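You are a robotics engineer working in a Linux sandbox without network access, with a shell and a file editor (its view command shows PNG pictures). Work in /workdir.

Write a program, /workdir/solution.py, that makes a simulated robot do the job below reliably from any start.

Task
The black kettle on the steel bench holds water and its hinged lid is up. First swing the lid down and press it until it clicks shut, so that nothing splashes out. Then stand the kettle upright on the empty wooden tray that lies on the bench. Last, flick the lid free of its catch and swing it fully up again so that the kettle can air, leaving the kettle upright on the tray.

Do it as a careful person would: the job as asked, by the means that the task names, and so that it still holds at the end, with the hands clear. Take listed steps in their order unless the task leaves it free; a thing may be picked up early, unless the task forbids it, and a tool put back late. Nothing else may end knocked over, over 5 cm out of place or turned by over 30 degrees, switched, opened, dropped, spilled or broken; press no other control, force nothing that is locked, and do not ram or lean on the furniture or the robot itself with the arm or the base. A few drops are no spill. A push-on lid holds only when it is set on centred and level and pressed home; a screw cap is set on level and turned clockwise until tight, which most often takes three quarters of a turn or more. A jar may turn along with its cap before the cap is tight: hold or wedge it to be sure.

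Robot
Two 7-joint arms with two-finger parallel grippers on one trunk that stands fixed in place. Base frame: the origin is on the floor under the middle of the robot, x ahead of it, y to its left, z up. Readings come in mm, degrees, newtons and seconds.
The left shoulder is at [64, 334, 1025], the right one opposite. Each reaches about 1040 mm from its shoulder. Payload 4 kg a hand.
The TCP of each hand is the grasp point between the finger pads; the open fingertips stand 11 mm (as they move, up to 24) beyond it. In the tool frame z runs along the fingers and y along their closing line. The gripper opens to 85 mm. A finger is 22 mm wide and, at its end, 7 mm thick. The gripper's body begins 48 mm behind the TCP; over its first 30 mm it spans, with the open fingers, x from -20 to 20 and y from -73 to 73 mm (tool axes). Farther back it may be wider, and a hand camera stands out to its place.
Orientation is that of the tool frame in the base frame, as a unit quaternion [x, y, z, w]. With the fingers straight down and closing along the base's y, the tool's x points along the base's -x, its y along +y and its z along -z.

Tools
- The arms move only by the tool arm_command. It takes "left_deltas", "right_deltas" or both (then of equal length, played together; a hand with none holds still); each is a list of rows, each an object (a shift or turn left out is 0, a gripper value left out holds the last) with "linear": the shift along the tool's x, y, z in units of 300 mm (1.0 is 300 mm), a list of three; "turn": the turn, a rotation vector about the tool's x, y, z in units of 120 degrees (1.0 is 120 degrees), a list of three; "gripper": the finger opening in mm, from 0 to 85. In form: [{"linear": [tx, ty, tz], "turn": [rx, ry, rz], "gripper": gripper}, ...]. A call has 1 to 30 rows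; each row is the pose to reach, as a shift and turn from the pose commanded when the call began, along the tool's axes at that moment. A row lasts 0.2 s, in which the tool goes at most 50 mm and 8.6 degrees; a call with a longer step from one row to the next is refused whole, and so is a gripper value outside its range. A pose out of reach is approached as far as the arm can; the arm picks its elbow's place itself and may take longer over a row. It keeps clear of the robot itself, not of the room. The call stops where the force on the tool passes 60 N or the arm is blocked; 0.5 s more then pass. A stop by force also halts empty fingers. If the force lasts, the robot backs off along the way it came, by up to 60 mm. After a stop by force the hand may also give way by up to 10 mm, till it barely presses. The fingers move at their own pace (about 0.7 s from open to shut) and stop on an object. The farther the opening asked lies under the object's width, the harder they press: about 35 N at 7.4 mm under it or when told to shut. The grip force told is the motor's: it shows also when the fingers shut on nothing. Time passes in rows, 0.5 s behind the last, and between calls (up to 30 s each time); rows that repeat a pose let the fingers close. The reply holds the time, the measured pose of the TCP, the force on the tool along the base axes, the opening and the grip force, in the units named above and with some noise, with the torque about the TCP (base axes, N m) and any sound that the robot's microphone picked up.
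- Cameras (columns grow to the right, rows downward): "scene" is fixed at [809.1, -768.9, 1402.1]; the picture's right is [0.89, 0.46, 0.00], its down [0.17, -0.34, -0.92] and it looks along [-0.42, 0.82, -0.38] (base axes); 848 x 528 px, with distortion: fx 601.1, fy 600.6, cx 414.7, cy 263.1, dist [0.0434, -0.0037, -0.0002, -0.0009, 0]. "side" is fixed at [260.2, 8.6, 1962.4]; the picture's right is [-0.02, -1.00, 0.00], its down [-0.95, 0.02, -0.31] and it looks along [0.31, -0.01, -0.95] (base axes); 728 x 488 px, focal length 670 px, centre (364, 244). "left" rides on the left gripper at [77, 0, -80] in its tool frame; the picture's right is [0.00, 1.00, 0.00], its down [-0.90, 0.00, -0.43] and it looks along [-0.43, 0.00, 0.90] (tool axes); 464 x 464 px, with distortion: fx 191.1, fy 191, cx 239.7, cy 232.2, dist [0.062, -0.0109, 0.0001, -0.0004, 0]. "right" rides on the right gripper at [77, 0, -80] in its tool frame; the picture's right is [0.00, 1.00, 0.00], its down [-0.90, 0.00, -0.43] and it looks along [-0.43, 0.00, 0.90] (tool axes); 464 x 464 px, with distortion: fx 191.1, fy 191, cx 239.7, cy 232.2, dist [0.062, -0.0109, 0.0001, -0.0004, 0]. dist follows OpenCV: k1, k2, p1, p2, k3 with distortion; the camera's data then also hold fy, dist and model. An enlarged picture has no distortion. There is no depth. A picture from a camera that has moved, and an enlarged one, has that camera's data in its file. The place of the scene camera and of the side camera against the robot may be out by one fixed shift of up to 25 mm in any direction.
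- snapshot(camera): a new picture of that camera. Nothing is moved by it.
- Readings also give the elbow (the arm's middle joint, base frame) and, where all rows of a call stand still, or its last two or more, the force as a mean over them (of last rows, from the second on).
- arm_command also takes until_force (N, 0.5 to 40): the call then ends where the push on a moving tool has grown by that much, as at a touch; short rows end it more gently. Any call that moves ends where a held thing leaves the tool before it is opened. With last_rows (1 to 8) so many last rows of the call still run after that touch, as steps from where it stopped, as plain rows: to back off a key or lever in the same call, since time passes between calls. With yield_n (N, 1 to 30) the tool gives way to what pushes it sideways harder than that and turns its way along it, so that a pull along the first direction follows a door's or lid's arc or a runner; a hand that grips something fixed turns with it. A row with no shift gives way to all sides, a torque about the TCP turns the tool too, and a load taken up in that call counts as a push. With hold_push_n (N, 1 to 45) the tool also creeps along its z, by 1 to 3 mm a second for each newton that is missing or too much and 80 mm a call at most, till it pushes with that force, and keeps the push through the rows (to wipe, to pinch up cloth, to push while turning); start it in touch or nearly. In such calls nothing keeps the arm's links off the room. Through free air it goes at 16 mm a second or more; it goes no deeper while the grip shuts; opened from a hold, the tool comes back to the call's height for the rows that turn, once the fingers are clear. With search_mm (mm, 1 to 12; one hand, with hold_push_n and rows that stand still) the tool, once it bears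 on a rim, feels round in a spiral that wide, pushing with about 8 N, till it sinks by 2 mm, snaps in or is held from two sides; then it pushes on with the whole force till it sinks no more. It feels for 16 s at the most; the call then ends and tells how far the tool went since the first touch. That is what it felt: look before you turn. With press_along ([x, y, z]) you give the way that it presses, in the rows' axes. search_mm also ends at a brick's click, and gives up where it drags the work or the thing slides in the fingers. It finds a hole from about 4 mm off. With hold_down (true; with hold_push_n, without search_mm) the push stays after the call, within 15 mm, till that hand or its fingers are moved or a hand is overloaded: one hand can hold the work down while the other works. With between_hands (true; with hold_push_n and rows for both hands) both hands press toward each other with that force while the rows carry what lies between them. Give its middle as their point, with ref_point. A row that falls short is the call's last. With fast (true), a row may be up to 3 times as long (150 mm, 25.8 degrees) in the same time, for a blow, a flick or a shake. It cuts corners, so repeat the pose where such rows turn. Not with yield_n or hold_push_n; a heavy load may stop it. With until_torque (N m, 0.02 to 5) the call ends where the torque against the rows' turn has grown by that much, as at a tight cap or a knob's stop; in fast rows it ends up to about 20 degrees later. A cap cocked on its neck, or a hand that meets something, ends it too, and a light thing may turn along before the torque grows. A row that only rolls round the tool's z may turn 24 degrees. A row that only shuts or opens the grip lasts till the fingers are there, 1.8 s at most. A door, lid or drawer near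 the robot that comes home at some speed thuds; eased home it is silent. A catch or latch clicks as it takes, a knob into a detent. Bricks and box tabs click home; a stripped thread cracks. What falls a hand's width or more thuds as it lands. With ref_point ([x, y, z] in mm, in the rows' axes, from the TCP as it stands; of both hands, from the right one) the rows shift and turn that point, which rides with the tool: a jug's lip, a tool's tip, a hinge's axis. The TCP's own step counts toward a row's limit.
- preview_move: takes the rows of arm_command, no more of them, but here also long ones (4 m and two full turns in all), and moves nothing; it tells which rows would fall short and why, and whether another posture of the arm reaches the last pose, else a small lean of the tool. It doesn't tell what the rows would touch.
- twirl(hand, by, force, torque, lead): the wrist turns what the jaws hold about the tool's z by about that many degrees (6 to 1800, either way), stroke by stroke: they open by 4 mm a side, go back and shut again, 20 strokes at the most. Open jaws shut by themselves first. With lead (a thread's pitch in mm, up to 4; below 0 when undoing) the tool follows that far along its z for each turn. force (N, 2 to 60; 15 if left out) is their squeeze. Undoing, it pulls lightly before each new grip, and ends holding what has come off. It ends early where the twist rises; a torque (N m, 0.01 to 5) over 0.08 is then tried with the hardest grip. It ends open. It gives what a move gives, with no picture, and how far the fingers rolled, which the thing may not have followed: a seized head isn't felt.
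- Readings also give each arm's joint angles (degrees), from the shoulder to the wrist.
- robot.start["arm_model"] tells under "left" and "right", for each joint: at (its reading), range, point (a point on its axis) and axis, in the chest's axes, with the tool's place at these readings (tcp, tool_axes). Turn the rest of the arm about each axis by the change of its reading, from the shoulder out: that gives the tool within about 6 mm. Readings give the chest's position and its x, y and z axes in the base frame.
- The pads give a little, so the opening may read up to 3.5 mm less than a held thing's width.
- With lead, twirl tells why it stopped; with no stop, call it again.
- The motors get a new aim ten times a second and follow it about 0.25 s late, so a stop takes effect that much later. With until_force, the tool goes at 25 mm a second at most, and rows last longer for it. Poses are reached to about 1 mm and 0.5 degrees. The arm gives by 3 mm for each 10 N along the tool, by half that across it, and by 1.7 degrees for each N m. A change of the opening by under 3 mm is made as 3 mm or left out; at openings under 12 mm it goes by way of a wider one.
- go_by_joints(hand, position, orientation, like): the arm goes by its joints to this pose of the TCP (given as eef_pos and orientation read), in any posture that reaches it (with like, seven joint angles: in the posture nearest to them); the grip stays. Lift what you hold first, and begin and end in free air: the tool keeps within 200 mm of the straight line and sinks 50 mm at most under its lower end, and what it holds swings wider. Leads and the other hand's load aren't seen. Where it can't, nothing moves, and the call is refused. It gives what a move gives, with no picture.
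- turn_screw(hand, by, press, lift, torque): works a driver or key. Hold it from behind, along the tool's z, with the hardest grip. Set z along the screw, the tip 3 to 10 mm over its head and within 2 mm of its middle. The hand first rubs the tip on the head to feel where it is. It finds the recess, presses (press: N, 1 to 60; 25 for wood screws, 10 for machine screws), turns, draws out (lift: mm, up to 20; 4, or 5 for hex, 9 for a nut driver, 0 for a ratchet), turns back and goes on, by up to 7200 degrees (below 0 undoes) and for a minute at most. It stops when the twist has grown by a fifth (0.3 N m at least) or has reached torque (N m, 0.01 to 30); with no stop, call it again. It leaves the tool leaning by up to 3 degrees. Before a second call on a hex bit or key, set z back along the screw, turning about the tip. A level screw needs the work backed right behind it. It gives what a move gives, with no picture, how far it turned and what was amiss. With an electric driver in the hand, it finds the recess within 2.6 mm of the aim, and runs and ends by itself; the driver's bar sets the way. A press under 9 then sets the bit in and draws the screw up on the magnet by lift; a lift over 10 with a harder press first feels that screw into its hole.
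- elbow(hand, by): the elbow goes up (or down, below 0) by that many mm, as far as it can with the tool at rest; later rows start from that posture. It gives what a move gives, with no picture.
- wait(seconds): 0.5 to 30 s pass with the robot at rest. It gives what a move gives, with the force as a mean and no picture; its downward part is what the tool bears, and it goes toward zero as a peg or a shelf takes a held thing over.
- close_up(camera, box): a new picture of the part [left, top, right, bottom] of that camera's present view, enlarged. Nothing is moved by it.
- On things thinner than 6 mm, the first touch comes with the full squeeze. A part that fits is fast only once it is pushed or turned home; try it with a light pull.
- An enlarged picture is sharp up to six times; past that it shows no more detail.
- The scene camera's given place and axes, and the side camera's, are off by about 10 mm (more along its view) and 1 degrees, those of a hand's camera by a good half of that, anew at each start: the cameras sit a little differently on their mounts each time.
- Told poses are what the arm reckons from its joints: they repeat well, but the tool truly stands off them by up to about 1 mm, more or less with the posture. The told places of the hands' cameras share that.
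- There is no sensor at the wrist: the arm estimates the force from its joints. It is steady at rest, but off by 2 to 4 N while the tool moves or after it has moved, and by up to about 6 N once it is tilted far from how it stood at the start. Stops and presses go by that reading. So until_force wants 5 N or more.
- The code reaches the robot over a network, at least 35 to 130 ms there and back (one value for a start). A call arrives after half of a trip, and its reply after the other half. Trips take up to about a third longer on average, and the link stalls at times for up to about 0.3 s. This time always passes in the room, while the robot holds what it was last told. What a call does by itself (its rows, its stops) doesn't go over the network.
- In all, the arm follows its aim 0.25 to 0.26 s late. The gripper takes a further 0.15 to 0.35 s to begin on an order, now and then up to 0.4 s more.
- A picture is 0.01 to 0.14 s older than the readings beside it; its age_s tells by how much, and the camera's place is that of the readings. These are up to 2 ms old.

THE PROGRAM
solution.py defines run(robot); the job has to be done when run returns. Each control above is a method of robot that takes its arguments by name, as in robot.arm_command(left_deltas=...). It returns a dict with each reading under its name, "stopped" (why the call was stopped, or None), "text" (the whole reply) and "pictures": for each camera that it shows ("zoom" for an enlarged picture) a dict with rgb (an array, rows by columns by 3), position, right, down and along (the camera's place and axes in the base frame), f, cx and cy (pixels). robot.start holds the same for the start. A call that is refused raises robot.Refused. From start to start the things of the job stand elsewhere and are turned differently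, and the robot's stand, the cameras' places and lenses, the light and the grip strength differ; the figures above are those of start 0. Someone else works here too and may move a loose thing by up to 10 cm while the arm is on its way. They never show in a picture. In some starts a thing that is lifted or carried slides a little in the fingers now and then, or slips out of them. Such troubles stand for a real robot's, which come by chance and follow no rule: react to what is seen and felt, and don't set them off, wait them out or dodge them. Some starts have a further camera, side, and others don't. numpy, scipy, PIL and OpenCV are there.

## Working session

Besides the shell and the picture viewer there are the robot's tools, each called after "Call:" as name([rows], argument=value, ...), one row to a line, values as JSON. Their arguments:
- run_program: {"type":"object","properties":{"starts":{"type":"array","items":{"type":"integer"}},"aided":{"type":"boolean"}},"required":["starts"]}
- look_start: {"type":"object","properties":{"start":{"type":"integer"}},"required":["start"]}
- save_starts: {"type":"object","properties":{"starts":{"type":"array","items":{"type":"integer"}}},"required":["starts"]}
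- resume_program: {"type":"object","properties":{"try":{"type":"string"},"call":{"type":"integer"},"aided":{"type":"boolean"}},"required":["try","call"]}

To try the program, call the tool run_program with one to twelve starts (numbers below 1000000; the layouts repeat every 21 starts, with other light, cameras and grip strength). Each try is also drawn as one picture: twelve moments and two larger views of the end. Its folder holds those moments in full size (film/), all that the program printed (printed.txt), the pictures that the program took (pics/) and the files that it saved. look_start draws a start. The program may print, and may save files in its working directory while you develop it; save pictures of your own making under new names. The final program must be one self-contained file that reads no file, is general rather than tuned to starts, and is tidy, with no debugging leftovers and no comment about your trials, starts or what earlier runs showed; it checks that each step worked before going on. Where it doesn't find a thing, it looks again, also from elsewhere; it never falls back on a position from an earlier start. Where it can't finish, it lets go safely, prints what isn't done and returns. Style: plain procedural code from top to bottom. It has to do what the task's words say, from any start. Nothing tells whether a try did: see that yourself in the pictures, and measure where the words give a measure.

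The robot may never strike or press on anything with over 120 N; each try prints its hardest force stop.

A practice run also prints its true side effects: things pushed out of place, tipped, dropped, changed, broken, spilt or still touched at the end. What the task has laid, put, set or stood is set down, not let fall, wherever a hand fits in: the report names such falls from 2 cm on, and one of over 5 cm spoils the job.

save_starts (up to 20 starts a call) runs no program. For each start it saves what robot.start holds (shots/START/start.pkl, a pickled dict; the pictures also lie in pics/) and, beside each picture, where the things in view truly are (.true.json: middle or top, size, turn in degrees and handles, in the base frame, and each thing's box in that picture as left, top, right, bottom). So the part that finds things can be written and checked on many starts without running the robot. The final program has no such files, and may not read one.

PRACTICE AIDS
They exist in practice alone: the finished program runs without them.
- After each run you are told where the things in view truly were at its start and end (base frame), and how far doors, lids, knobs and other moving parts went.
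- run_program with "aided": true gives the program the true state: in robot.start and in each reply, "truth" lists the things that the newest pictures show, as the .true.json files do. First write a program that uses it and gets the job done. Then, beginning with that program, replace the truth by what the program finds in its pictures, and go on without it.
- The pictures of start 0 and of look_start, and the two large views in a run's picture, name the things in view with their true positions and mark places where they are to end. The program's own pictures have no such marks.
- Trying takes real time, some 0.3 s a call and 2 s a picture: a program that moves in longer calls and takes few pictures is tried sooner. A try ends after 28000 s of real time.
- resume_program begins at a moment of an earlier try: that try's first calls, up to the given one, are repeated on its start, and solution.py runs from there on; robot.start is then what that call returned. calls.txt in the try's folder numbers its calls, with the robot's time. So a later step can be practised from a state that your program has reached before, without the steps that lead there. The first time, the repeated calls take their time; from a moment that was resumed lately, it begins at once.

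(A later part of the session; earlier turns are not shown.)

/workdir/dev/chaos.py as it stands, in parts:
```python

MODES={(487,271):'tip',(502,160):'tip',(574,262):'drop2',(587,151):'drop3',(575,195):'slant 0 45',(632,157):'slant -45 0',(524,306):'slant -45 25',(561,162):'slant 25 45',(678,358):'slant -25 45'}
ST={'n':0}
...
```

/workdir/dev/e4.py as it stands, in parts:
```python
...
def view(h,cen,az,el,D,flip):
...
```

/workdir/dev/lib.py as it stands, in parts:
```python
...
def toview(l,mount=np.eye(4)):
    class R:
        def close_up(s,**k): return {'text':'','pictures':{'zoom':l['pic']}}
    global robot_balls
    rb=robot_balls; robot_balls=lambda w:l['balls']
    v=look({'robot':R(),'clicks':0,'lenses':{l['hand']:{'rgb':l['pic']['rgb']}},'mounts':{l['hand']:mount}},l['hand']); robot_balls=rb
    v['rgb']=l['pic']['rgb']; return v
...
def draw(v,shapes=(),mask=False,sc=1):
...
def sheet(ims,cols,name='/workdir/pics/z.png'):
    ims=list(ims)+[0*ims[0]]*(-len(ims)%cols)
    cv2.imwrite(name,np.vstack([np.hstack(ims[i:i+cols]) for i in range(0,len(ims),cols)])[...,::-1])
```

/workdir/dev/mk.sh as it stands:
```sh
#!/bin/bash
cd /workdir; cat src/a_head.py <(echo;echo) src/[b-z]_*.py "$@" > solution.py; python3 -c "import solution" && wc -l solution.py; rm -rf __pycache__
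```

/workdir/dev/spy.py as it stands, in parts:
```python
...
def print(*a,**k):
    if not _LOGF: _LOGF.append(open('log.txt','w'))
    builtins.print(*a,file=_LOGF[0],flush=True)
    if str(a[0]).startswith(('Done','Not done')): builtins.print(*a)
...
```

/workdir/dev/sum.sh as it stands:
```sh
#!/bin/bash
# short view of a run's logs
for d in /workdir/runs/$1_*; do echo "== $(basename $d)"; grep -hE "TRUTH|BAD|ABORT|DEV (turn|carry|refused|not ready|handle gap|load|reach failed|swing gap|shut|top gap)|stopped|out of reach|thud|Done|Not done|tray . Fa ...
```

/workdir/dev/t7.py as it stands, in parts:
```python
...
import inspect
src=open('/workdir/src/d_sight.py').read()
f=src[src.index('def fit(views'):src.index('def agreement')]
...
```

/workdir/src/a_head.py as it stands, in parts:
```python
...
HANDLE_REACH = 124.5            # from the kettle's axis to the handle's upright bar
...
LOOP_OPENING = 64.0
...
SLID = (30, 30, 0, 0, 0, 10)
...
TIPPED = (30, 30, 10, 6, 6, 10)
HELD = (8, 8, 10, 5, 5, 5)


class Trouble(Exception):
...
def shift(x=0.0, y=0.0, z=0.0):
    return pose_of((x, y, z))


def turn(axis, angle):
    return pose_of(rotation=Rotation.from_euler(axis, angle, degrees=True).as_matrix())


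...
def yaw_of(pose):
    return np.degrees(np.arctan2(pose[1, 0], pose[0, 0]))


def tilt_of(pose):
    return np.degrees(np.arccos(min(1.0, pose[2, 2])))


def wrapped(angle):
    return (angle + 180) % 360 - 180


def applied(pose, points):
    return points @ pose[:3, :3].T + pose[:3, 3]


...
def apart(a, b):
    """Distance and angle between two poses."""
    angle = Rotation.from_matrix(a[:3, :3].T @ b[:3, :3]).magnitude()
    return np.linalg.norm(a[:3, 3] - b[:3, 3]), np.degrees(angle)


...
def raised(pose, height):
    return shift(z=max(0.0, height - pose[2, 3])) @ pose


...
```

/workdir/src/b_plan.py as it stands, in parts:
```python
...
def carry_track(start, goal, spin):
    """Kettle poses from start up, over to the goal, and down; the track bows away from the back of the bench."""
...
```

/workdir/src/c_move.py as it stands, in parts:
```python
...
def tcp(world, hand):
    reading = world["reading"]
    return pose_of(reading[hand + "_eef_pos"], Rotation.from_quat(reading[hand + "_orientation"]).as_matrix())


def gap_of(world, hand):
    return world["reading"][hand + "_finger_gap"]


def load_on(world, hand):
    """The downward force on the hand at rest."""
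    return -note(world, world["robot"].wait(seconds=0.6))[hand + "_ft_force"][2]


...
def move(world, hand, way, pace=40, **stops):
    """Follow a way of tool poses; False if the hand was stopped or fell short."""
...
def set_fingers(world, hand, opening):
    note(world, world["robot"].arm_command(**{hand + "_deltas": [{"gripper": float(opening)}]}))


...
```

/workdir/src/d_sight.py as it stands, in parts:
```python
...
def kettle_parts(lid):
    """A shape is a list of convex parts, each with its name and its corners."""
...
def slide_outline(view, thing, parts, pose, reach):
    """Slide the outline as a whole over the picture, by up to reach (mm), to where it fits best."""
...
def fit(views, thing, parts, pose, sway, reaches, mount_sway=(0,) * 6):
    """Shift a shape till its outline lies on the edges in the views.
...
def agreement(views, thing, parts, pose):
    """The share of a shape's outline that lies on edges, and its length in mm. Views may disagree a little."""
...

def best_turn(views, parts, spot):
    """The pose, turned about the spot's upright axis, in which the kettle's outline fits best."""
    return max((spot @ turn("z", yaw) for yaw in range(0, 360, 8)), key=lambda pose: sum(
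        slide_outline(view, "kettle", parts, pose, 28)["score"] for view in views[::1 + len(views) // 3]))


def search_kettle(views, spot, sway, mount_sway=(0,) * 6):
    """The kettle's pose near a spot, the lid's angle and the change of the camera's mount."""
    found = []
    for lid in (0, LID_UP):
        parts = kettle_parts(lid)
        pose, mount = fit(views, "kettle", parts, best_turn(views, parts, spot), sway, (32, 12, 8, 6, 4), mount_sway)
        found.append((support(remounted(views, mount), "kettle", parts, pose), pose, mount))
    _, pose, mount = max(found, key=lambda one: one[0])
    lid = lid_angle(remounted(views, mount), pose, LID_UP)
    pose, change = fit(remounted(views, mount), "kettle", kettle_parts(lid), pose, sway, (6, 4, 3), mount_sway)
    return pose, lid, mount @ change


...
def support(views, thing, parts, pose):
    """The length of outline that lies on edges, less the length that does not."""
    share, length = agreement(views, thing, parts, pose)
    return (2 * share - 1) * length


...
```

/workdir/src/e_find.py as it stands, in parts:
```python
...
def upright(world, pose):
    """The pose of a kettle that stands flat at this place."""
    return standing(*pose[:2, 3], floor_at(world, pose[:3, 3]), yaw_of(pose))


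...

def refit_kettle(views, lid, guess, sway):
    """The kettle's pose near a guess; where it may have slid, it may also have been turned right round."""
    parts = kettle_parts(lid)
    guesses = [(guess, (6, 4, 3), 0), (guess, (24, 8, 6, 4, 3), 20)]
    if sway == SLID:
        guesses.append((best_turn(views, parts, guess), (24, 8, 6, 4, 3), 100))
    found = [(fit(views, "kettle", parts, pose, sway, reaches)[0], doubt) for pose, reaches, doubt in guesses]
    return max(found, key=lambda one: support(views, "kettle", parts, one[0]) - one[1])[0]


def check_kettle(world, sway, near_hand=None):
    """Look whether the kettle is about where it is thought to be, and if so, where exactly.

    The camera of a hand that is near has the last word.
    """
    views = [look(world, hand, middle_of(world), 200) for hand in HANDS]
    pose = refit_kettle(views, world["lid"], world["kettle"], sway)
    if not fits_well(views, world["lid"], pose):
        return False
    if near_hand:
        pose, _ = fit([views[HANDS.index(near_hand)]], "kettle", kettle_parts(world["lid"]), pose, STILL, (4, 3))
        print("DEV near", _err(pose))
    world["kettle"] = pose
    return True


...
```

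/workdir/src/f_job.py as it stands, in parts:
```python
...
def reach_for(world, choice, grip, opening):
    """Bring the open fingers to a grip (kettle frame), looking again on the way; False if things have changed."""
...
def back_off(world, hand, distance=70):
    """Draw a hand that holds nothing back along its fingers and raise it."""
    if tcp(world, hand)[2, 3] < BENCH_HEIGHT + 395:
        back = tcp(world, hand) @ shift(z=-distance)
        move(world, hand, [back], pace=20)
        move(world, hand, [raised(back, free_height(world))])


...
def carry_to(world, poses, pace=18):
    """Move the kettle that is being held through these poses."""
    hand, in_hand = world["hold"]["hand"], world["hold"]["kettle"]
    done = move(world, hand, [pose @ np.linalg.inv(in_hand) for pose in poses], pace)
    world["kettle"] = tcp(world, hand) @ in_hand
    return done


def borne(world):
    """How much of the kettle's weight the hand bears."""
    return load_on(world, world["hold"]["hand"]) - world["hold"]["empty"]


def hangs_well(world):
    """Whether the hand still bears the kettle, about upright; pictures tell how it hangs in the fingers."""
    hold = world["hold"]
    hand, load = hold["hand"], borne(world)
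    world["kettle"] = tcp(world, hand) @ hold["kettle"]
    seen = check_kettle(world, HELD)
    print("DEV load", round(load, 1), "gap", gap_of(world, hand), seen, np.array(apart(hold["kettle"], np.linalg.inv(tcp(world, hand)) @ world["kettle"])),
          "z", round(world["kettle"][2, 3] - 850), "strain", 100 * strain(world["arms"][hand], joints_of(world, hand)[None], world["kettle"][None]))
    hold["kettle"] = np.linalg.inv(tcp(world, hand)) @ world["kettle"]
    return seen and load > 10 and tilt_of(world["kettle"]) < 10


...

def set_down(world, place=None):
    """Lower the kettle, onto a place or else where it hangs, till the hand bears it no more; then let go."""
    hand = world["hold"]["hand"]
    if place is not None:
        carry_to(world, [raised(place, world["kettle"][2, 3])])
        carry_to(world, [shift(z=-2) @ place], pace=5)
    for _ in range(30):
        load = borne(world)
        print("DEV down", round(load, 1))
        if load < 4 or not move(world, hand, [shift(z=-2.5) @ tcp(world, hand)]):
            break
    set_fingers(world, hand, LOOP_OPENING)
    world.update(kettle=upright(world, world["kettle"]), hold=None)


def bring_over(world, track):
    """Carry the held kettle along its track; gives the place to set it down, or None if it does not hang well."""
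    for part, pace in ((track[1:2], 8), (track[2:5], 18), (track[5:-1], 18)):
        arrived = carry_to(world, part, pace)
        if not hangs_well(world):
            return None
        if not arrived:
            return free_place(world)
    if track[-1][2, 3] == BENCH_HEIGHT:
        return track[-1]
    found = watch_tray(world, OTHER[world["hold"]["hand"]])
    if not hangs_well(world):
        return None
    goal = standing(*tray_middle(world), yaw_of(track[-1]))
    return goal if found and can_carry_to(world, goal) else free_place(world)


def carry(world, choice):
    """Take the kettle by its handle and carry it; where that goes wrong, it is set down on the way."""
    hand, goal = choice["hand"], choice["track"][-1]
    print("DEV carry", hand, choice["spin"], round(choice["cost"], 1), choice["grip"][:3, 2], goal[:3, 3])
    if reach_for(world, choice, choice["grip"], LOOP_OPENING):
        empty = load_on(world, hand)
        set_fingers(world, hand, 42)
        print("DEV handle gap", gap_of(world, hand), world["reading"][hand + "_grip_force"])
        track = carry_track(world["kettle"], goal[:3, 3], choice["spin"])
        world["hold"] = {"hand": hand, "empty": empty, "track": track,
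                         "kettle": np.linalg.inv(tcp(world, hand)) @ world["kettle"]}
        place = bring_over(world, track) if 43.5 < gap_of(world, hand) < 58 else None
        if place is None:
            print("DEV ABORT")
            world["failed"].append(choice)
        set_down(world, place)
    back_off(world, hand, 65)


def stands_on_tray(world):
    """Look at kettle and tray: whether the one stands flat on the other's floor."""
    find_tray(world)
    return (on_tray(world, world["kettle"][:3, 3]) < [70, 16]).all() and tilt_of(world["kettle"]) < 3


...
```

```bash
cd /workdir; python3 - <<'E'
import re
p='src/d_sight.py'; s=open(p).read()
old=s[s.index('def best_turn'):s.index('def search_kettle')]
new='''def likeliest(views, parts, poses):
    """The one of these poses near which the kettle's outline fits best."""
    return max(poses, key=lambda pose: sum(
        slide_outline(view, "kettle", parts, pose, 28)["score"] for view in views[::1 + len(views) // 3]))


def turned(pose):
    """The kettle, turned in every way about its axis."""
    return [pose @ turn("z", yaw) for yaw in range(0, 360, 8)]


def swung(pose):
    """The kettle, sagging and swung aside in various ways about its handle."""
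    return [pose @ shift(HANDLE_REACH, 0, 150) @ turn("z", yaw) @ turn("y", -sag) @ shift(-HANDLE_REACH, 0, -150)
            for yaw in range(-36, 37, 12) for sag in (-8, 0, 8, 16, 24)]


'''
s=s.replace(old,new)
s=s.replace('''        pose, mount = fit(views, "kettle", parts, best_turn(views, parts, spot), sway, (32, 12, 8, 6, 4), mount_sway)
''','''        guess = likeliest(views, parts, turned(spot))
        pose, mount = fit(views, "kettle", parts, guess, sway, (32, 12, 8, 6, 4), mount_sway)
''')
open(p,'w').write(s)
p='src/e_find.py'; s=open(p).read()
old=s[s.index('def refit_kettle'):s.index('def check_kettle')]
new='''def refit_kettle(views, lid, guess, sway):
    """The kettle's pose near a guess. A standing one may have been turned right round, a held one may have swung."""
    parts = kettle_parts(lid)
    farther = likeliest(views, parts, turned(guess) if sway == SLID else swung(guess))
    guesses = [(guess, (6, 4, 3), 0), (guess, (24, 8, 6, 4, 3), 20), (farther, (24, 8, 6, 4, 3), 100)]
    found = [(fit(views, "kettle", parts, pose, sway, reaches)[0], doubt) for pose, reaches, doubt in guesses]
    return max(found, key=lambda one: support(views, "kettle", parts, one[0]) - one[1])[0]


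'''
s=s.replace(old,new)
open(p,'w').write(s)
E
cat > dev/r1.py <<'E'
exec(open('/workdir/dev/lib.py').read())
def err(P,k): return f"{applied(P,np.array([31.5,0,98]))-k['centre']} {wrapped(yaw_of(P)-k['yaw']):.1f} tilt {tilt_of(P):.0f}/{k['tilt']}"
ims=[]
for a in sys.argv[1:]:
    run,ns=a.split(':'); L=pickle.load(open(f'/workdir/runs/{run}/log.pkl','rb'))
    for n in map(int,ns.split(',')):
        i=[k for k,l in enumerate(L) if l['n']==n][0]; V=[toview(l,l['mount']) for l in L[i-1:i+1]]; l=L[i]
        t=time.time(); P=refit_kettle(V,0,l['kettle'],HELD)
        print(run,n,err(P,l['truth']['kettle']),agreement(V,'kettle',kettle_parts(0),P),round(time.time()-t,2))
        ims+=[draw(v,[('kettle',kettle_parts(0),P)],mask=True) for v in V]
sheet(ims[:6],2)
E
python3 dev/r1.py 023_start16:93,87,128,132 023_start2:99,93
```

```text
023_start16 93 [  5.4 -23.8 -18. ] 0.1 tilt 21/19 (np.float64(0.3953033268101761), 1533) 0.59
023_start16 87 [ 0.5  0.6 -0.3] -0.2 tilt 1/1 (np.float64(0.8181818181818182), 1155) 0.68
023_start16 128 [-0.4  1.9  0.2] 0.3 tilt 1/0 (np.float64(0.8872180451127819), 1197) 0.58
023_start16 132 [-1.   1.6  1.4] 0.4 tilt 0/1 (np.float64(0.9281437125748503), 1002) 0.55
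023_start2 99 [ 1.8  0.  -0.2] 2.1 tilt 4/4 (np.float64(0.8), 1455) 0.56
023_start2 93 [2.3 0.7 0.7] 0.7 tilt 0/1 (np.float64(0.8433476394849786), 1398) 0.55
```

View /workdir/pics/z.png

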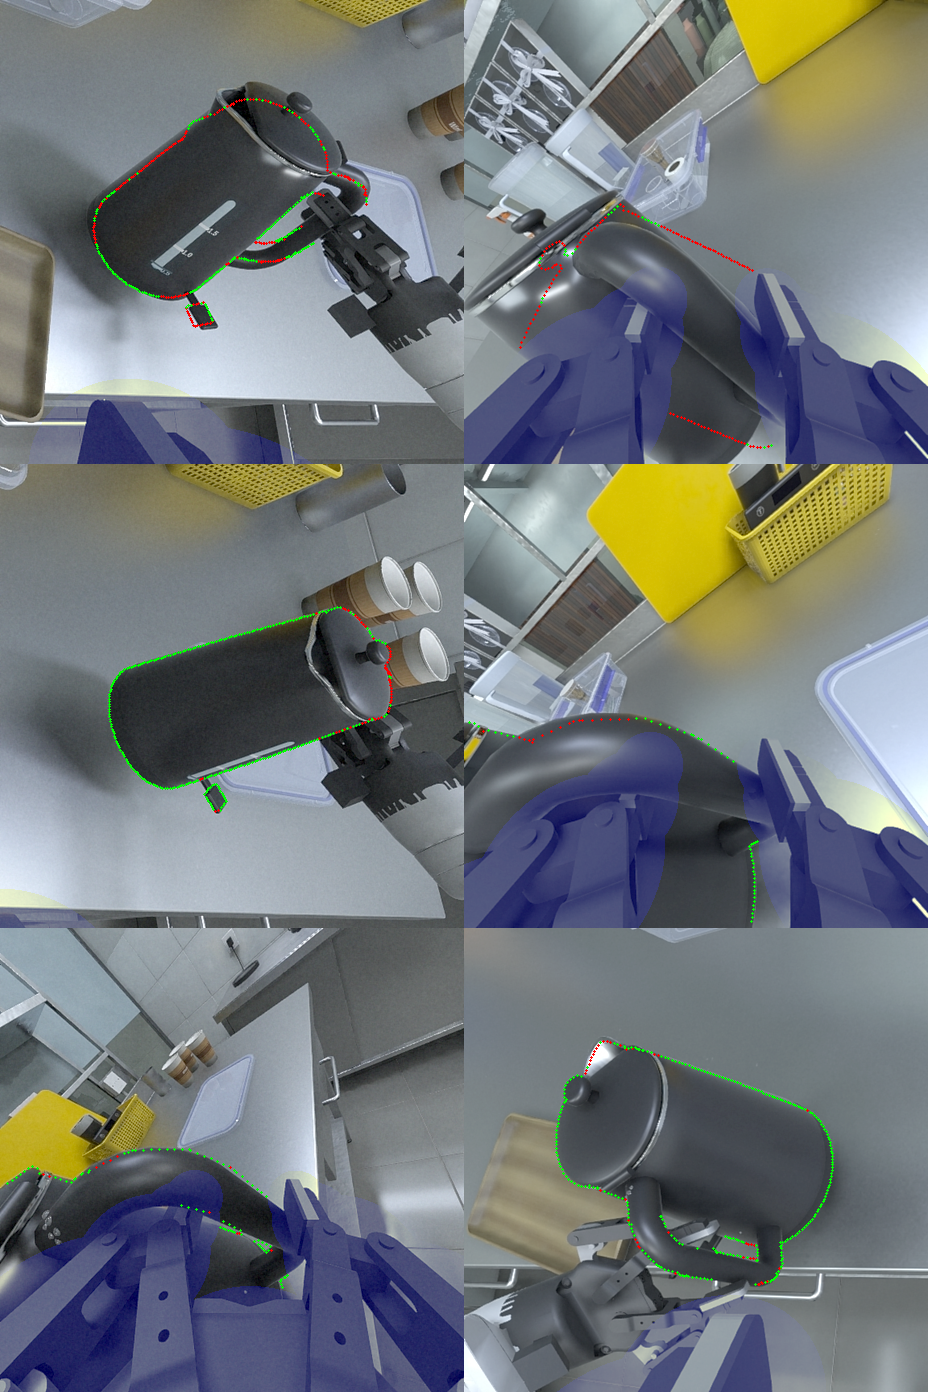

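```bash
cd /workdir; python3 - <<'E'
p='src/e_find.py'; s=open(p).read()
old=s[s.index('def refit_kettle'):s.index('def check_kettle')]
new='''def refit_kettle(views, lid, guess, sway):
    """The kettle's pose near a guess. A standing one may have been turned right round, a held one may have swung."""
    parts = kettle_parts(lid)
    if sway == SLID:
        farther = likeliest(views, parts, turned(guess)), (24, 8, 6, 4, 3)
    else:
        distant = [max(views, key=lambda view: apart(view["camera"], guess)[0])]
        farther = fit(distant, "kettle", parts, likeliest(distant, parts, swung(guess)), TIPPED, (24, 10, 8, 6))[0], (6, 4, 3)
    guesses = [(guess, (6, 4, 3), 0), (guess, (24, 8, 6, 4, 3), 20), (*farther, 100)]
    found = [(fit(views, "kettle", parts, pose, sway, reaches)[0], doubt) for pose, reaches, doubt in guesses]
    return max(found, key=lambda one: support(views, "kettle", parts, one[0]) - one[1])[0]


'''
s=s.replace(old,new)
open(p,'w').write(s)
E
python3 dev/r1.py 023_start16:93,87,128,132 023_start2:99,93
```

```text
023_start16 93 [-0.1 -0.5 -2.1] 1.3 tilt 20/19 (np.float64(0.4608208955223881), 1608) 0.48
023_start16 87 [ 0.5  0.6 -0.3] -0.2 tilt 1/1 (np.float64(0.8181818181818182), 1155) 0.53
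023_start16 128 [-0.4  1.9  0.2] 0.3 tilt 1/0 (np.float64(0.8872180451127819), 1197) 0.45
023_start16 132 [-1.   1.6  1.4] 0.4 tilt 0/1 (np.float64(0.9281437125748503), 1002) 0.41
023_start2 99 [ 1.8  0.  -0.2] 2.1 tilt 4/4 (np.float64(0.8), 1455) 0.48
023_start2 93 [2.3 0.7 0.7] 0.7 tilt 0/1 (np.float64(0.8433476394849786), 1398) 0.48
```

```bash
cd /workdir; python3 dev/r1.py 023_start16:93
```

```text
023_start16 93 [-0.1 -0.5 -2.1] 1.3 tilt 20/19 (np.float64(0.4608208955223881), 1608) 0.43
```

View /workdir/pics/z.png

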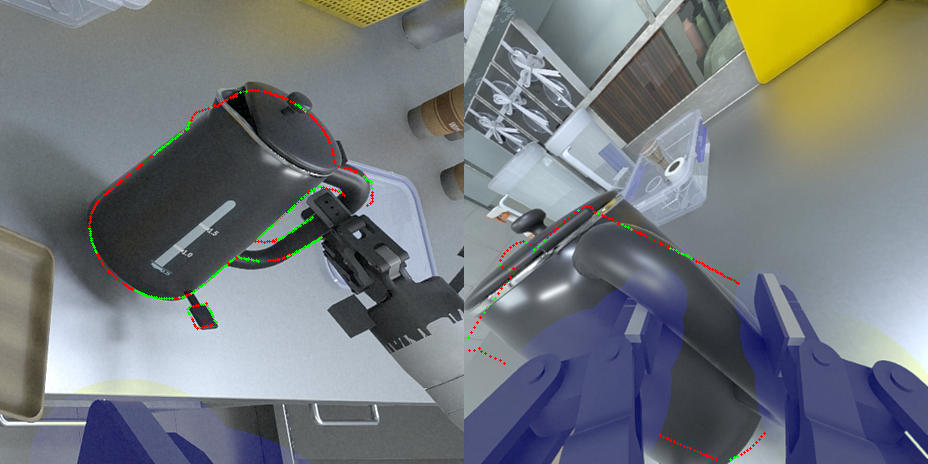

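```bash
cd /workdir; python3 - <<'E'
p='src/e_find.py'; s=open(p).read()
old=s[s.index('def refit_kettle'):s.index('def check_kettle')]
new='''def refit_kettle(views, lid, guess, sway):
    """The kettle's pose near a guess. A standing one may have been turned right round, a held one may have swung."""
    parts = kettle_parts(lid)
    if sway == SLID:
        farther = likeliest(views, parts, turned(guess))
    else:
        distant = [max(views, key=lambda view: apart(view["camera"], guess)[0])]
        farther, _ = fit(distant, "kettle", parts, likeliest(distant, parts, swung(guess)), SWUNG, (24, 10, 10, 10, 8, 6))
    guesses = [(guess, (6, 4, 3), 0), (guess, (24, 8, 6, 4, 3), 20), (farther, (24 if sway == SLID else 10, 8, 6, 4, 3), 100)]
    found = [(fit(views, "kettle", parts, pose, sway, reaches)[0], doubt) for pose, reaches, doubt in guesses]
    return max(found, key=lambda one: support(views, "kettle", parts, one[0]) - one[1])[0]


'''
s=s.replace(old,new)
open(p,'w').write(s)
p='src/a_head.py'; s=open(p).read()
s=s.replace("HELD = (8, 8, 10, 5, 5, 5)\n","HELD = (8, 8, 10, 5, 5, 5)\nSWUNG = (30, 30, 30, 12, 12, 12)\n")
open(p,'w').write(s)
E
python3 dev/r1.py 023_start16:93,87,128,132 023_start2:99,93
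```

```text
023_start16 93 [0.3 2.3 0.8] -0.6 tilt 19/19 (np.float64(0.8872180451127819), 1596) 0.47
023_start16 87 [ 0.5  0.6 -0.3] -0.2 tilt 1/1 (np.float64(0.8181818181818182), 1155) 0.45
023_start16 128 [-0.4  1.9  0.2] 0.3 tilt 1/0 (np.float64(0.8872180451127819), 1197) 0.52
023_start16 132 [-1.   1.6  1.4] 0.4 tilt 0/1 (np.float64(0.9281437125748503), 1002) 0.44
023_start2 99 [ 1.8  0.  -0.2] 2.1 tilt 4/4 (np.float64(0.8), 1455) 0.51
023_start2 93 [2.3 0.7 0.7] 0.7 tilt 0/1 (np.float64(0.8433476394849786), 1398) 0.51
```

```bash
cd /workdir; python3 - <<'E'
p='src/e_find.py'; s=open(p).read()
old=s[s.index('def refit_kettle'):s.index('def check_kettle')]
new='''def refit_kettle(views, lid, guess, sway):
    """The kettle's pose near a guess. A standing one may have been turned right round, a held one may have swung."""
    parts = kettle_parts(lid)
    guesses = [(guess, (6, 4, 3), 0), (guess, (24, 8, 6, 4, 3), 20)]
    if sway == SLID:
        guesses.append((likeliest(views, parts, turned(guess)), (24, 8, 6, 4, 3), 100))
    else:
        far = [max(views, key=lambda view: apart(view["camera"], guess)[0])]
        rough, _ = fit(far, "kettle", parts, likeliest(far, parts, swung(guess)), SWUNG, (24, 10, 10, 10, 8, 6))
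        guesses.append((rough, (10, 8, 6, 4, 3), 100))
    found = [(fit(views, "kettle", parts, pose, sway, reaches)[0], doubt) for pose, reaches, doubt in guesses]
    return max(found, key=lambda one: support(views, "kettle", parts, one[0]) - one[1])[0]


'''
s=s.replace(old,new)
open(p,'w').write(s)

p='src/f_job.py'; s=open(p).read()
s=s.replace('''def hangs_well(world):''','''def off_handle(world):
    """How far the hand is from its place on the handle."""
    return apart(world["kettle"] @ world["hold"]["grip"], tcp(world, world["hold"]["hand"]))[0]


def hangs_well(world):''')
s=s.replace('''    return seen and load > 10 and tilt_of(world["kettle"]) < 10''','''    return seen and load > 6 and off_handle(world) < 22 and tilt_of(world["kettle"]) < 10''')
s=s.replace('''"z", round(world["kettle"][2, 3] - 850),''','''"off", round(off_handle(world)), "z", round(world["kettle"][2, 3] - 850),''')
old=s[s.index('def set_down'):s.index('def bring_over')]
new='''def release(world):
    """Open the fingers and draw them out through the middle of the handle's loop, till the kettle stays behind."""
    hand, grip = world["hold"]["hand"], world["hold"]["grip"]
    set_fingers(world, hand, LOOP_OPENING)
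    for _ in range(3):
        if off_handle(world) < 45:
            world["kettle"] = upright(world, world["kettle"])
            move(world, hand, [world["kettle"] @ grip], pace=5)
            if check_kettle(world, HELD) and off_handle(world) < 45:
                print("DEV centre", round(off_handle(world), 1))
                move(world, hand, [world["kettle"] @ grip], pace=5)
        move(world, hand, [tcp(world, hand) @ shift(z=-65)], pace=15)
        if not check_kettle(world, HELD) or off_handle(world) > 45:
            break
    print("DEV released", round(off_handle(world), 1))
    world.update(kettle=upright(world, world["kettle"]), hold=None)
    back_off(world, hand, 0)


def set_down(world, place=None):
    """Lower the kettle, onto a place or else where it hangs, till the hand bears it no more; then let go."""
    hand = world["hold"]["hand"]
    if place is not None:
        carry_to(world, [raised(place, world["kettle"][2, 3])])
        carry_to(world, [shift(z=-2) @ place], pace=5)
    for _ in range(30):
        load = borne(world)
        print("DEV down", round(load, 1))
        if load < 4 or not carry_to(world, [shift(z=-2.5) @ world["kettle"]]):
            break
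    release(world)


'''
s=s.replace(old,new)
s=s.replace("((track[1:2], 8), (track[2:5], 18), (track[5:-1], 18))","((track[1:2], 8), (track[1:5], 18), (track[4:-1], 18))")
old=s[s.index('    if reach_for(world, choice, choice["grip"], LOOP_OPENING):'):s.index('def stands_on_tray')]
new='''    if not reach_for(world, choice, choice["grip"], LOOP_OPENING):
        back_off(world, hand)
        return
    empty = load_on(world, hand)
    set_fingers(world, hand, 42)
    print("DEV handle gap", gap_of(world, hand), world["reading"][hand + "_grip_force"])
    track = carry_track(world["kettle"], goal[:3, 3], choice["spin"])
    world["hold"] = {"hand": hand, "grip": choice["grip"], "empty": empty, "track": track,
                     "kettle": np.linalg.inv(tcp(world, hand)) @ world["kettle"]}
    place = bring_over(world, track) if 43.5 < gap_of(world, hand) < 58 else None
    if place is None:
        print("DEV ABORT")
        world["failed"].append(choice)
    set_down(world, place)


'''
s=s.replace(old,new)
open(p,'w').write(s)

p='dev/chaos.py'; s=open(p).read()
s=s.replace("MODES={(487,271):'tip',(502,160):'tip',(574,262):'drop2',(587,151):'drop3',(575,195):'slant 0 45',(632,157):'slant -45 0',(524,306):'slant -45 25',(561,162):'slant 25 45',(678,358):'slant -25 45'}",
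"MODES={(487,271):'drop1',(502,160):'drop4',(574,262):'drop2',(587,151):'drop3',(575,195):'drop2',(632,157):'drop3',(524,306):'drop4',(561,162):'rim',(678,358):'drop2'}")
open(p,'w').write(s)
E
sed -i 's/DEV (turn|carry|/DEV (centre|released|turn|carry|/' dev/sum.sh
dev/mk.sh dev/spy.py dev/chaos.py; for d in runs/02[23]_*; do echo $d $(grep -h "MODE" $d/log.txt); done
```

```text
1496 solution.py
runs/022_start10 DEV carry MODE tray
runs/022_start11 DEV carry MODE rim
runs/022_start15 DEV carry MODE tray
runs/022_start16 DEV carry MODE drop2
runs/022_start18 DEV carry MODE drop1
runs/022_start2 DEV carry MODE drop3
runs/022_start4 DEV carry MODE kettle
runs/022_start6 DEV carry MODE rim2
runs/023_start10 DEV carry MODE slant 0 45
runs/023_start11 DEV carry MODE tip
runs/023_start16 DEV carry MODE drop2
runs/023_start18 DEV carry MODE slant 25 45
runs/023_start2 DEV carry MODE drop3
runs/023_start5 DEV carry MODE slant -45 0
runs/023_start6 DEV carry MODE slant -45 25
runs/023_start8 DEV carry MODE tip
runs/023_start9 DEV carry MODE slant -25 45
```

Call:
run_program(starts=[16,2,18,8,10,5], aided=true)

```text
start 16: the program ran to its end; ended at 288 s after 190 calls; force stops 0; side effects: none; picture: runs/024_start16/film.png
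truly, at the start (base frame, mm): kettle lid middle [697.0, -337.0, 1105.0], turned to 74.9 degrees (shut 0.0, open 82.0); kettle middle [694.0, -322.0, 948.0], turned -84.0 degrees; wood tray top [574.0, 262.0, 856.0], turned -103.0 degrees; kettle switch middle [601.0, -357.0, 872.0], turned to 0.0 degrees (shut 0.0, open 14.0)
truly, at the end (base frame, mm): kettle lid middle [608.0, 222.0, 1112.0], turned to 81.7 degrees (shut 0.0, open 82.0); kettle middle [595.0, 239.0, 954.0], turned -52.0 degrees; wood tray top [574.0, 262.0, 856.0], turned -103.0 degrees
truly, parts that move: kettle lid turns from 0 (shut) to 82 (open) degrees: 74.9 at the start, -0 to 81.7 on the way, 81.7 at the end; kettle switch turns from 0 (shut) to 14 (open) degrees: 0 at the start, 0 to 0 on the way, 0 at the end; middle bench drawer slides from 0 (shut) to 340 (open) mm: 0 at the start, 0 to 0 on the way, 0 at the end; right bench drawer slides from 0 (shut) to 340 (open) mm: 0 at the start, 0 to 0 on the way, 0 at the end; left box clip turns from 0 (shut) to 198 (open) degrees: 197 at the start, 197 to 197 on the way, 197 at the end
Done: the kettle stands on the tray with its lid up.

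start 2: the program ran to its end; ended at 213 s after 147 calls; force stops 0; side effects: none; picture: runs/024_start2/film.png
truly, at the start (base frame, mm): kettle lid middle [587.0, -211.0, 1105.0], turned to 74.9 degrees (shut 0.0, open 82.0); kettle middle [602.0, -211.0, 948.0], turned 177.0 degrees; wood tray top [587.0, 151.0, 856.0], turned 22.0 degrees; wooden tray middle [587.0, 151.0, 861.0], turned 22.0 degrees
truly, at the end (base frame, mm): kettle lid middle [539.0, 157.0, 1112.0], turned to 82.0 degrees (shut 0.0, open 82.0); kettle middle [560.0, 157.0, 954.0], turned 180.0 degrees; wood tray top [587.0, 151.0, 856.0], turned 22.0 degrees
truly, parts that move: kettle lid turns from 0 (shut) to 82 (open) degrees: 74.9 at the start, -0 to 82 on the way, 82 at the end; kettle switch turns from 0 (shut) to 14 (open) degrees: 0 at the start, 0 to 0 on the way, 0 at the end; middle bench drawer slides from 0 (shut) to 340 (open) mm: 0 at the start, 0 to 0 on the way, 0 at the end; right box clip turns from 0 (shut) to 198 (open) degrees: 197 at the start, 197 to 197 on the way, 197 at the end; left box clip turns from 0 (shut) to 198 (open) degrees: 197 at the start, 197 to 197 on the way, 197 at the end
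Done: the kettle stands on the tray with its lid up.

start 18: the program ran to its end; ended at 312 s after 212 calls; force stops 0; side effects: none; picture: runs/024_start18/film.png
truly, at the start (base frame, mm): kettle lid middle [721.0, -294.0, 1105.0], turned to 74.9 degrees (shut 0.0, open 82.0); kettle middle [730.0, -282.0, 948.0], turned -129.0 degrees; wood tray top [561.0, 162.0, 856.0], turned -100.0 degrees
truly, at the end (base frame, mm): kettle lid middle [549.0, 117.0, 1112.0], turned to 82.0 degrees (shut 0.0, open 82.0); kettle middle [549.0, 139.0, 954.0], turned -92.0 degrees; wood tray top [553.0, 168.0, 856.0], turned -102.0 degrees
truly, parts that move: kettle lid turns from 0 (shut) to 82 (open) degrees: 74.9 at the start, -0 to 82 on the way, 82 at the end; kettle switch turns from 0 (shut) to 14 (open) degrees: 0 at the start, 0 to 0 on the way, 0 at the end; right box clip turns from 0 (shut) to 198 (open) degrees: 197 at the start, 197 to 197 on the way, 197 at the end; middle bench drawer slides from 0 (shut) to 340 (open) mm: 0 at the start, 0 to 0 on the way, 0 at the end; right bench drawer slides from 0 (shut) to 340 (open) mm: 0 at the start, 0 to 0 on the way, 0 at the end
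Done: the kettle stands on the tray with its lid up.

start 8: the program ran to its end; ended at 290 s after 208 calls; force stops 0; side effects: none; picture: runs/024_start8/film.png
truly, at the start (base frame, mm): kettle lid middle [560.0, -162.0, 1105.0], turned to 74.9 degrees (shut 0.0, open 82.0); kettle middle [545.0, -160.0, 948.0], turned -9.0 degrees; wood tray top [487.0, 271.0, 856.0], turned -106.0 degrees; kettle switch middle [553.0, -259.0, 872.0], turned to 0.0 degrees (shut 0.0, open 14.0)
truly, at the end (base frame, mm): kettle lid middle [541.0, 258.0, 1112.0], turned to 82.0 degrees (shut 0.0, open 82.0); kettle middle [520.0, 263.0, 954.0], turned -12.0 degrees; wood tray top [487.0, 271.0, 856.0], turned -106.0 degrees
truly, parts that move: kettle lid turns from 0 (shut) to 82 (open) degrees: 74.9 at the start, -0 to 82 on the way, 82 at the end; kettle switch turns from 0 (shut) to 14 (open) degrees: 0 at the start, 0 to 0 on the way, 0 at the end; middle bench drawer slides from 0 (shut) to 340 (open) mm: 0 at the start, 0 to 0 on the way, 0 at the end; right box clip turns from 0 (shut) to 198 (open) degrees: 197 at the start, 197 to 197 on the way, 197 at the end; left box clip turns from 0 (shut) to 198 (open) degrees: 197 at the start, 197 to 197 on the way, 197 at the end
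Done: the kettle stands on the tray with its lid up.

start 10: the program ran to its end; ended at 211 s after 151 calls; force stops 0; side effects: none; picture: runs/024_start10/film.png
truly, at the start (base frame, mm): kettle lid middle [637.0, -293.0, 1105.0], turned to 74.9 degrees (shut 0.0, open 82.0); kettle middle [632.0, -279.0, 948.0], turned -71.0 degrees; wood tray top [575.0, 195.0, 856.0], turned -10.0 degrees; kettle switch middle [548.0, -332.0, 872.0], turned to 0.0 degrees (shut 0.0, open 14.0)
truly, at the end (base frame, mm): kettle lid middle [609.0, 152.0, 1112.0], turned to 82.0 degrees (shut 0.0, open 82.0); kettle middle [594.0, 168.0, 954.0], turned -49.0 degrees; wood tray top [575.0, 195.0, 856.0], turned -10.0 degrees
truly, parts that move: kettle lid turns from 0 (shut) to 82 (open) degrees: 74.9 at the start, -0 to 82 on the way, 82 at the end; kettle switch turns from 0 (shut) to 14 (open) degrees: 0 at the start, 0 to 0 on the way, 0 at the end; middle bench drawer slides from 0 (shut) to 340 (open) mm: 0 at the start, 0 to 0 on the way, 0 at the end; right bench drawer slides from 0 (shut) to 340 (open) mm: 0 at the start, 0 to 0 on the way, 0 at the end; right box clip turns from 0 (shut) to 198 (open) degrees: 197 at the start, 197 to 197 on the way, 197 at the end; left box clip turns from 0 (shut) to 198 (open) degrees: 197 at the start, 197 to 197 on the way, 197 at the end
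Done: the kettle stands on the tray with its lid up.

start 5: the program ran to its end; ended at 242 s after 171 calls; force stops 0; side effects: none; picture: runs/024_start5/film.png
truly, at the start (base frame, mm): kettle lid middle [631.0, -290.0, 1105.0], turned to 74.9 degrees (shut 0.0, open 82.0); kettle middle [633.0, -275.0, 948.0], turned -101.0 degrees; wood tray top [632.0, 157.0, 856.0], turned 67.0 degrees; kettle switch middle [534.0, -281.0, 872.0], turned to 0.0 degrees (shut 0.0, open 14.0)
truly, at the end (base frame, mm): kettle lid middle [656.0, 108.0, 1112.0], turned to 81.9 degrees (shut 0.0, open 82.0); kettle middle [643.0, 125.0, 954.0], turned -53.0 degrees; wood tray top [632.0, 157.0, 856.0], turned 67.0 degrees
truly, parts that move: kettle lid turns from 0 (shut) to 82 (open) degrees: 74.9 at the start, -0 to 81.9 on the way, 81.9 at the end; kettle switch turns from 0 (shut) to 14 (open) degrees: 0 at the start, 0 to 0 on the way, 0 at the end; middle bench drawer slides from 0 (shut) to 340 (open) mm: 0 at the start, 0 to 0 on the way, 0 at the end; right box clip turns from 0 (shut) to 198 (open) degrees: 197 at the start, 197 to 197 on the way, 197 at the end; left box clip turns from 0 (shut) to 198 (open) degrees: 197 at the start, 197 to 197 on the way, 197 at the end
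Done: the kettle stands on the tray with its lid up.
```

```bash
cd /workdir; dev/sum.sh 024 140
```

```text
== 024_start10
DEV carry MODE drop2
DEV shut True 1 0
DEV carry right 20 18.8 [ 0.   0.9 -0.3] [574.1 194.2 856. ]
DEV handle gap 47.5 19.6
DEV load 15.5 gap 47.5 True [2.4 0.4] off 2 z 48 strain [84.6]
DEV carry CHAOS drop
DEV load 8.8 gap 48.4 True [15.2  8.4] off 7 z 29 strain [91.9]
DEV load 15.2 gap 48.4 True [14.6  5.3] off 7 z 64 strain [93.8]
DEV load 15.2 gap 48.4 True [0.7 0.3] off 7 z 64 strain [93.8]
DEV centre 9.9
DEV released 65.3
Done: the kettle stands on the tray with its lid up.
== 024_start16
DEV carry MODE drop2
DEV shut True 1 0
DEV carry right 20 17.8 [ 0.   0.9 -0.3] [574.4 263.9 856. ]
DEV handle gap 47.7 11.3
DEV load 15.9 gap 50.0 True [7.6 1.8] off 3 z 42 strain [57.]
DEV carry CHAOS drop
DEV load 0.5 gap 46.4 True [38.  43.3] off 10 z 25 strain [57.8]
DEV ABORT
DEV centre 44.1
DEV released 65.1
DEV carry right 50 20.6 [ 0.   0.9 -0.3] [574.4 263.9 856. ]
DEV handle gap 47.2 10.8
DEV load 17.8 gap 50.0 True [8.  1.8] off 3 z 39 strain [73.9]
DEV load 15.8 gap 50.0 True [6.2 2.4] off 2 z 48 strain [74.]
DEV load 16.6 gap 50.0 True [1.9 1.3] off 2 z 46 strain [87.2]
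DEV load 16.6 gap 50.0 True [0.1 0.1] off 2 z 46 strain [87.2]
DEV centre 5.3
DEV released 67.1
Done: the kettle stands on the tray with its lid up.
== 024_start18
DEV carry MODE rim
DEV refused right [ -56.5   21.7  -61.9   63.6  -17.3   74.9 -149.9] [ -51.4   24.5  -20.8  106.2 -101.4   74.6  104.3]
DEV shut True 1 0
DEV carry right 40 16.3 [ 0.   0.9 -0.3] [559.2 162.1 856. ]
DEV handle gap 47.3 21.5
DEV load 16.6 gap 47.3 True [2.6 0.8] off 4 z 50 strain [76.7]
DEV load 16.3 gap 47.3 True [3.6 1.3] off 3 z 45 strain [78.2]
DEV load 17.1 gap 47.3 True [4.1 2.2] off 1 z 47 strain [82.8]
DEV carry CHAOS rim
DEV load 17.4 gap 47.3 True [0.2 0.3] off 1 z 47 strain [82.8]
   TRUTH 109 wood tray [558.0, 165.0, 856.0] -101.0 -> [553.0, 167.0, 856.0] -101.0 0
DEV centre 13.1
DEV released 65.8
DEV carry right 0 15.2 [ 0.   1.  -0.2] [551.9 167.8 856. ]
   TRUTH 147 kettle [530.0, 142.0, 961.0] -92.0 -> [530.0, 138.0, 961.0] -92.0 8
DEV handle gap 47.6 21.4
DEV load 16.2 gap 47.6 True [6.7 0.7] off 2 z 43 strain [84.5]
DEV load 16.8 gap 47.6 True [2.4 0.8] off 2 z 50 strain [84.9]
DEV load 17.1 gap 47.6 True [1.1 0.5] off 3 z 46 strain [86.3]
DEV load 16.9 gap 47.6 True [0.3 0.1] off 3 z 46 strain [86.3]
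DEV centre 2.7
DEV released 63.8
Done: the kettle stands on the tray with its lid up.
== 024_start2
DEV carry MODE drop3
DEV shut True 1 0
DEV carry left 0 10.9 [ 0.   0.9 -0.3] [585.2 154.  856. ]
DEV handle gap 47.3 23.1
DEV load 15.3 gap 47.3 True [2.3 0.7] off 3 z 52 strain [82.2]
DEV load 14.4 gap 47.3 True [3.8 1.4] off 2 z 45 strain [61.6]
DEV carry CHAOS drop
DEV load 9.0 gap 48.4 True [12.4  5.2] off 9 z 27 strain [67.3]
DEV load 8.9 gap 48.4 True [1.9 0.8] off 8 z 28 strain [67.5]
DEV centre 1.9
DEV released 63.2
Done: the kettle stands on the tray with its lid up.
== 024_start5
DEV carry MODE drop3
DEV shut True 1 0
DEV turn right 40 14.2 [ 0.   0.4 -0.9]
DEV top gap 25.0 43.0
   TRUTH 83 kettle [633.0, -276.0, 948.0] -99.0 -> [654.0, -273.0, 948.0] -61.0 0
DEV carry right 0 11.3 [ 0.   0.9 -0.3] [630.3 156.8 856. ]
DEV handle gap 46.0 20.1
DEV load 15.6 gap 46.4 True [3.6 1.2] off 2 z 51 strain [79.7]
DEV load 14.0 gap 46.8 True [1.2 0.4] off 2 z 49 strain [74.4]
DEV carry CHAOS drop
DEV load 6.6 gap 45.2 True [14.6  7.2] off 8 z 28 strain [86.]
DEV load 6.6 gap 45.2 True [3.4 1.2] off 8 z 30 strain [86.]
   >> 131 189.2 ["right hand out of reach, approached as far as the arm can: row 1 (row 1: the arm can't take that pose from this posture; s
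DEV centre 4.3
DEV released 64.7
Done: the kettle stands on the tray with its lid up.
== 024_start8
DEV not ready right 4.5 [ 22.9 -22.  -16.3  94.9  29.7  74.9 151.8]
DEV carry MODE drop1
DEV shut True 1 0
DEV carry right 0 13.9 [ 0.   1.  -0.2] [484.7 270.7 856. ]
DEV handle gap 48.4 17.7
DEV carry CHAOS drop
DEV load 8.9 gap 57.2 True [25.1 14.6] off 4 z 25 strain [81.3]
DEV ABORT
   >> 112 170.1 ["right hand out of reach, approached as far as the arm can: row 1 (row 1: the arm can't take that pose from this posture; s
DEV centre 3.8
DEV released 63.8
DEV carry right 10 12.0 [ 0.   0.9 -0.3] [484.6 270.6 856. ]
DEV handle gap 48.4 18.2
DEV load 16.0 gap 48.9 True [3.5 1.6] off 3 z 49 strain [70.2]
DEV load 17.4 gap 48.9 True [3.1 1.2] off 3 z 47 strain [58.8]
DEV load 15.3 gap 49.1 True [2.6 0.9] off 3 z 44 strain [82.5]
DEV load 15.1 gap 49.1 True [0.2 0.1] off 3 z 44 strain [82.6]
DEV centre 8.8
DEV released 65.7
Done: the kettle stands on the tray with its lid up.
```

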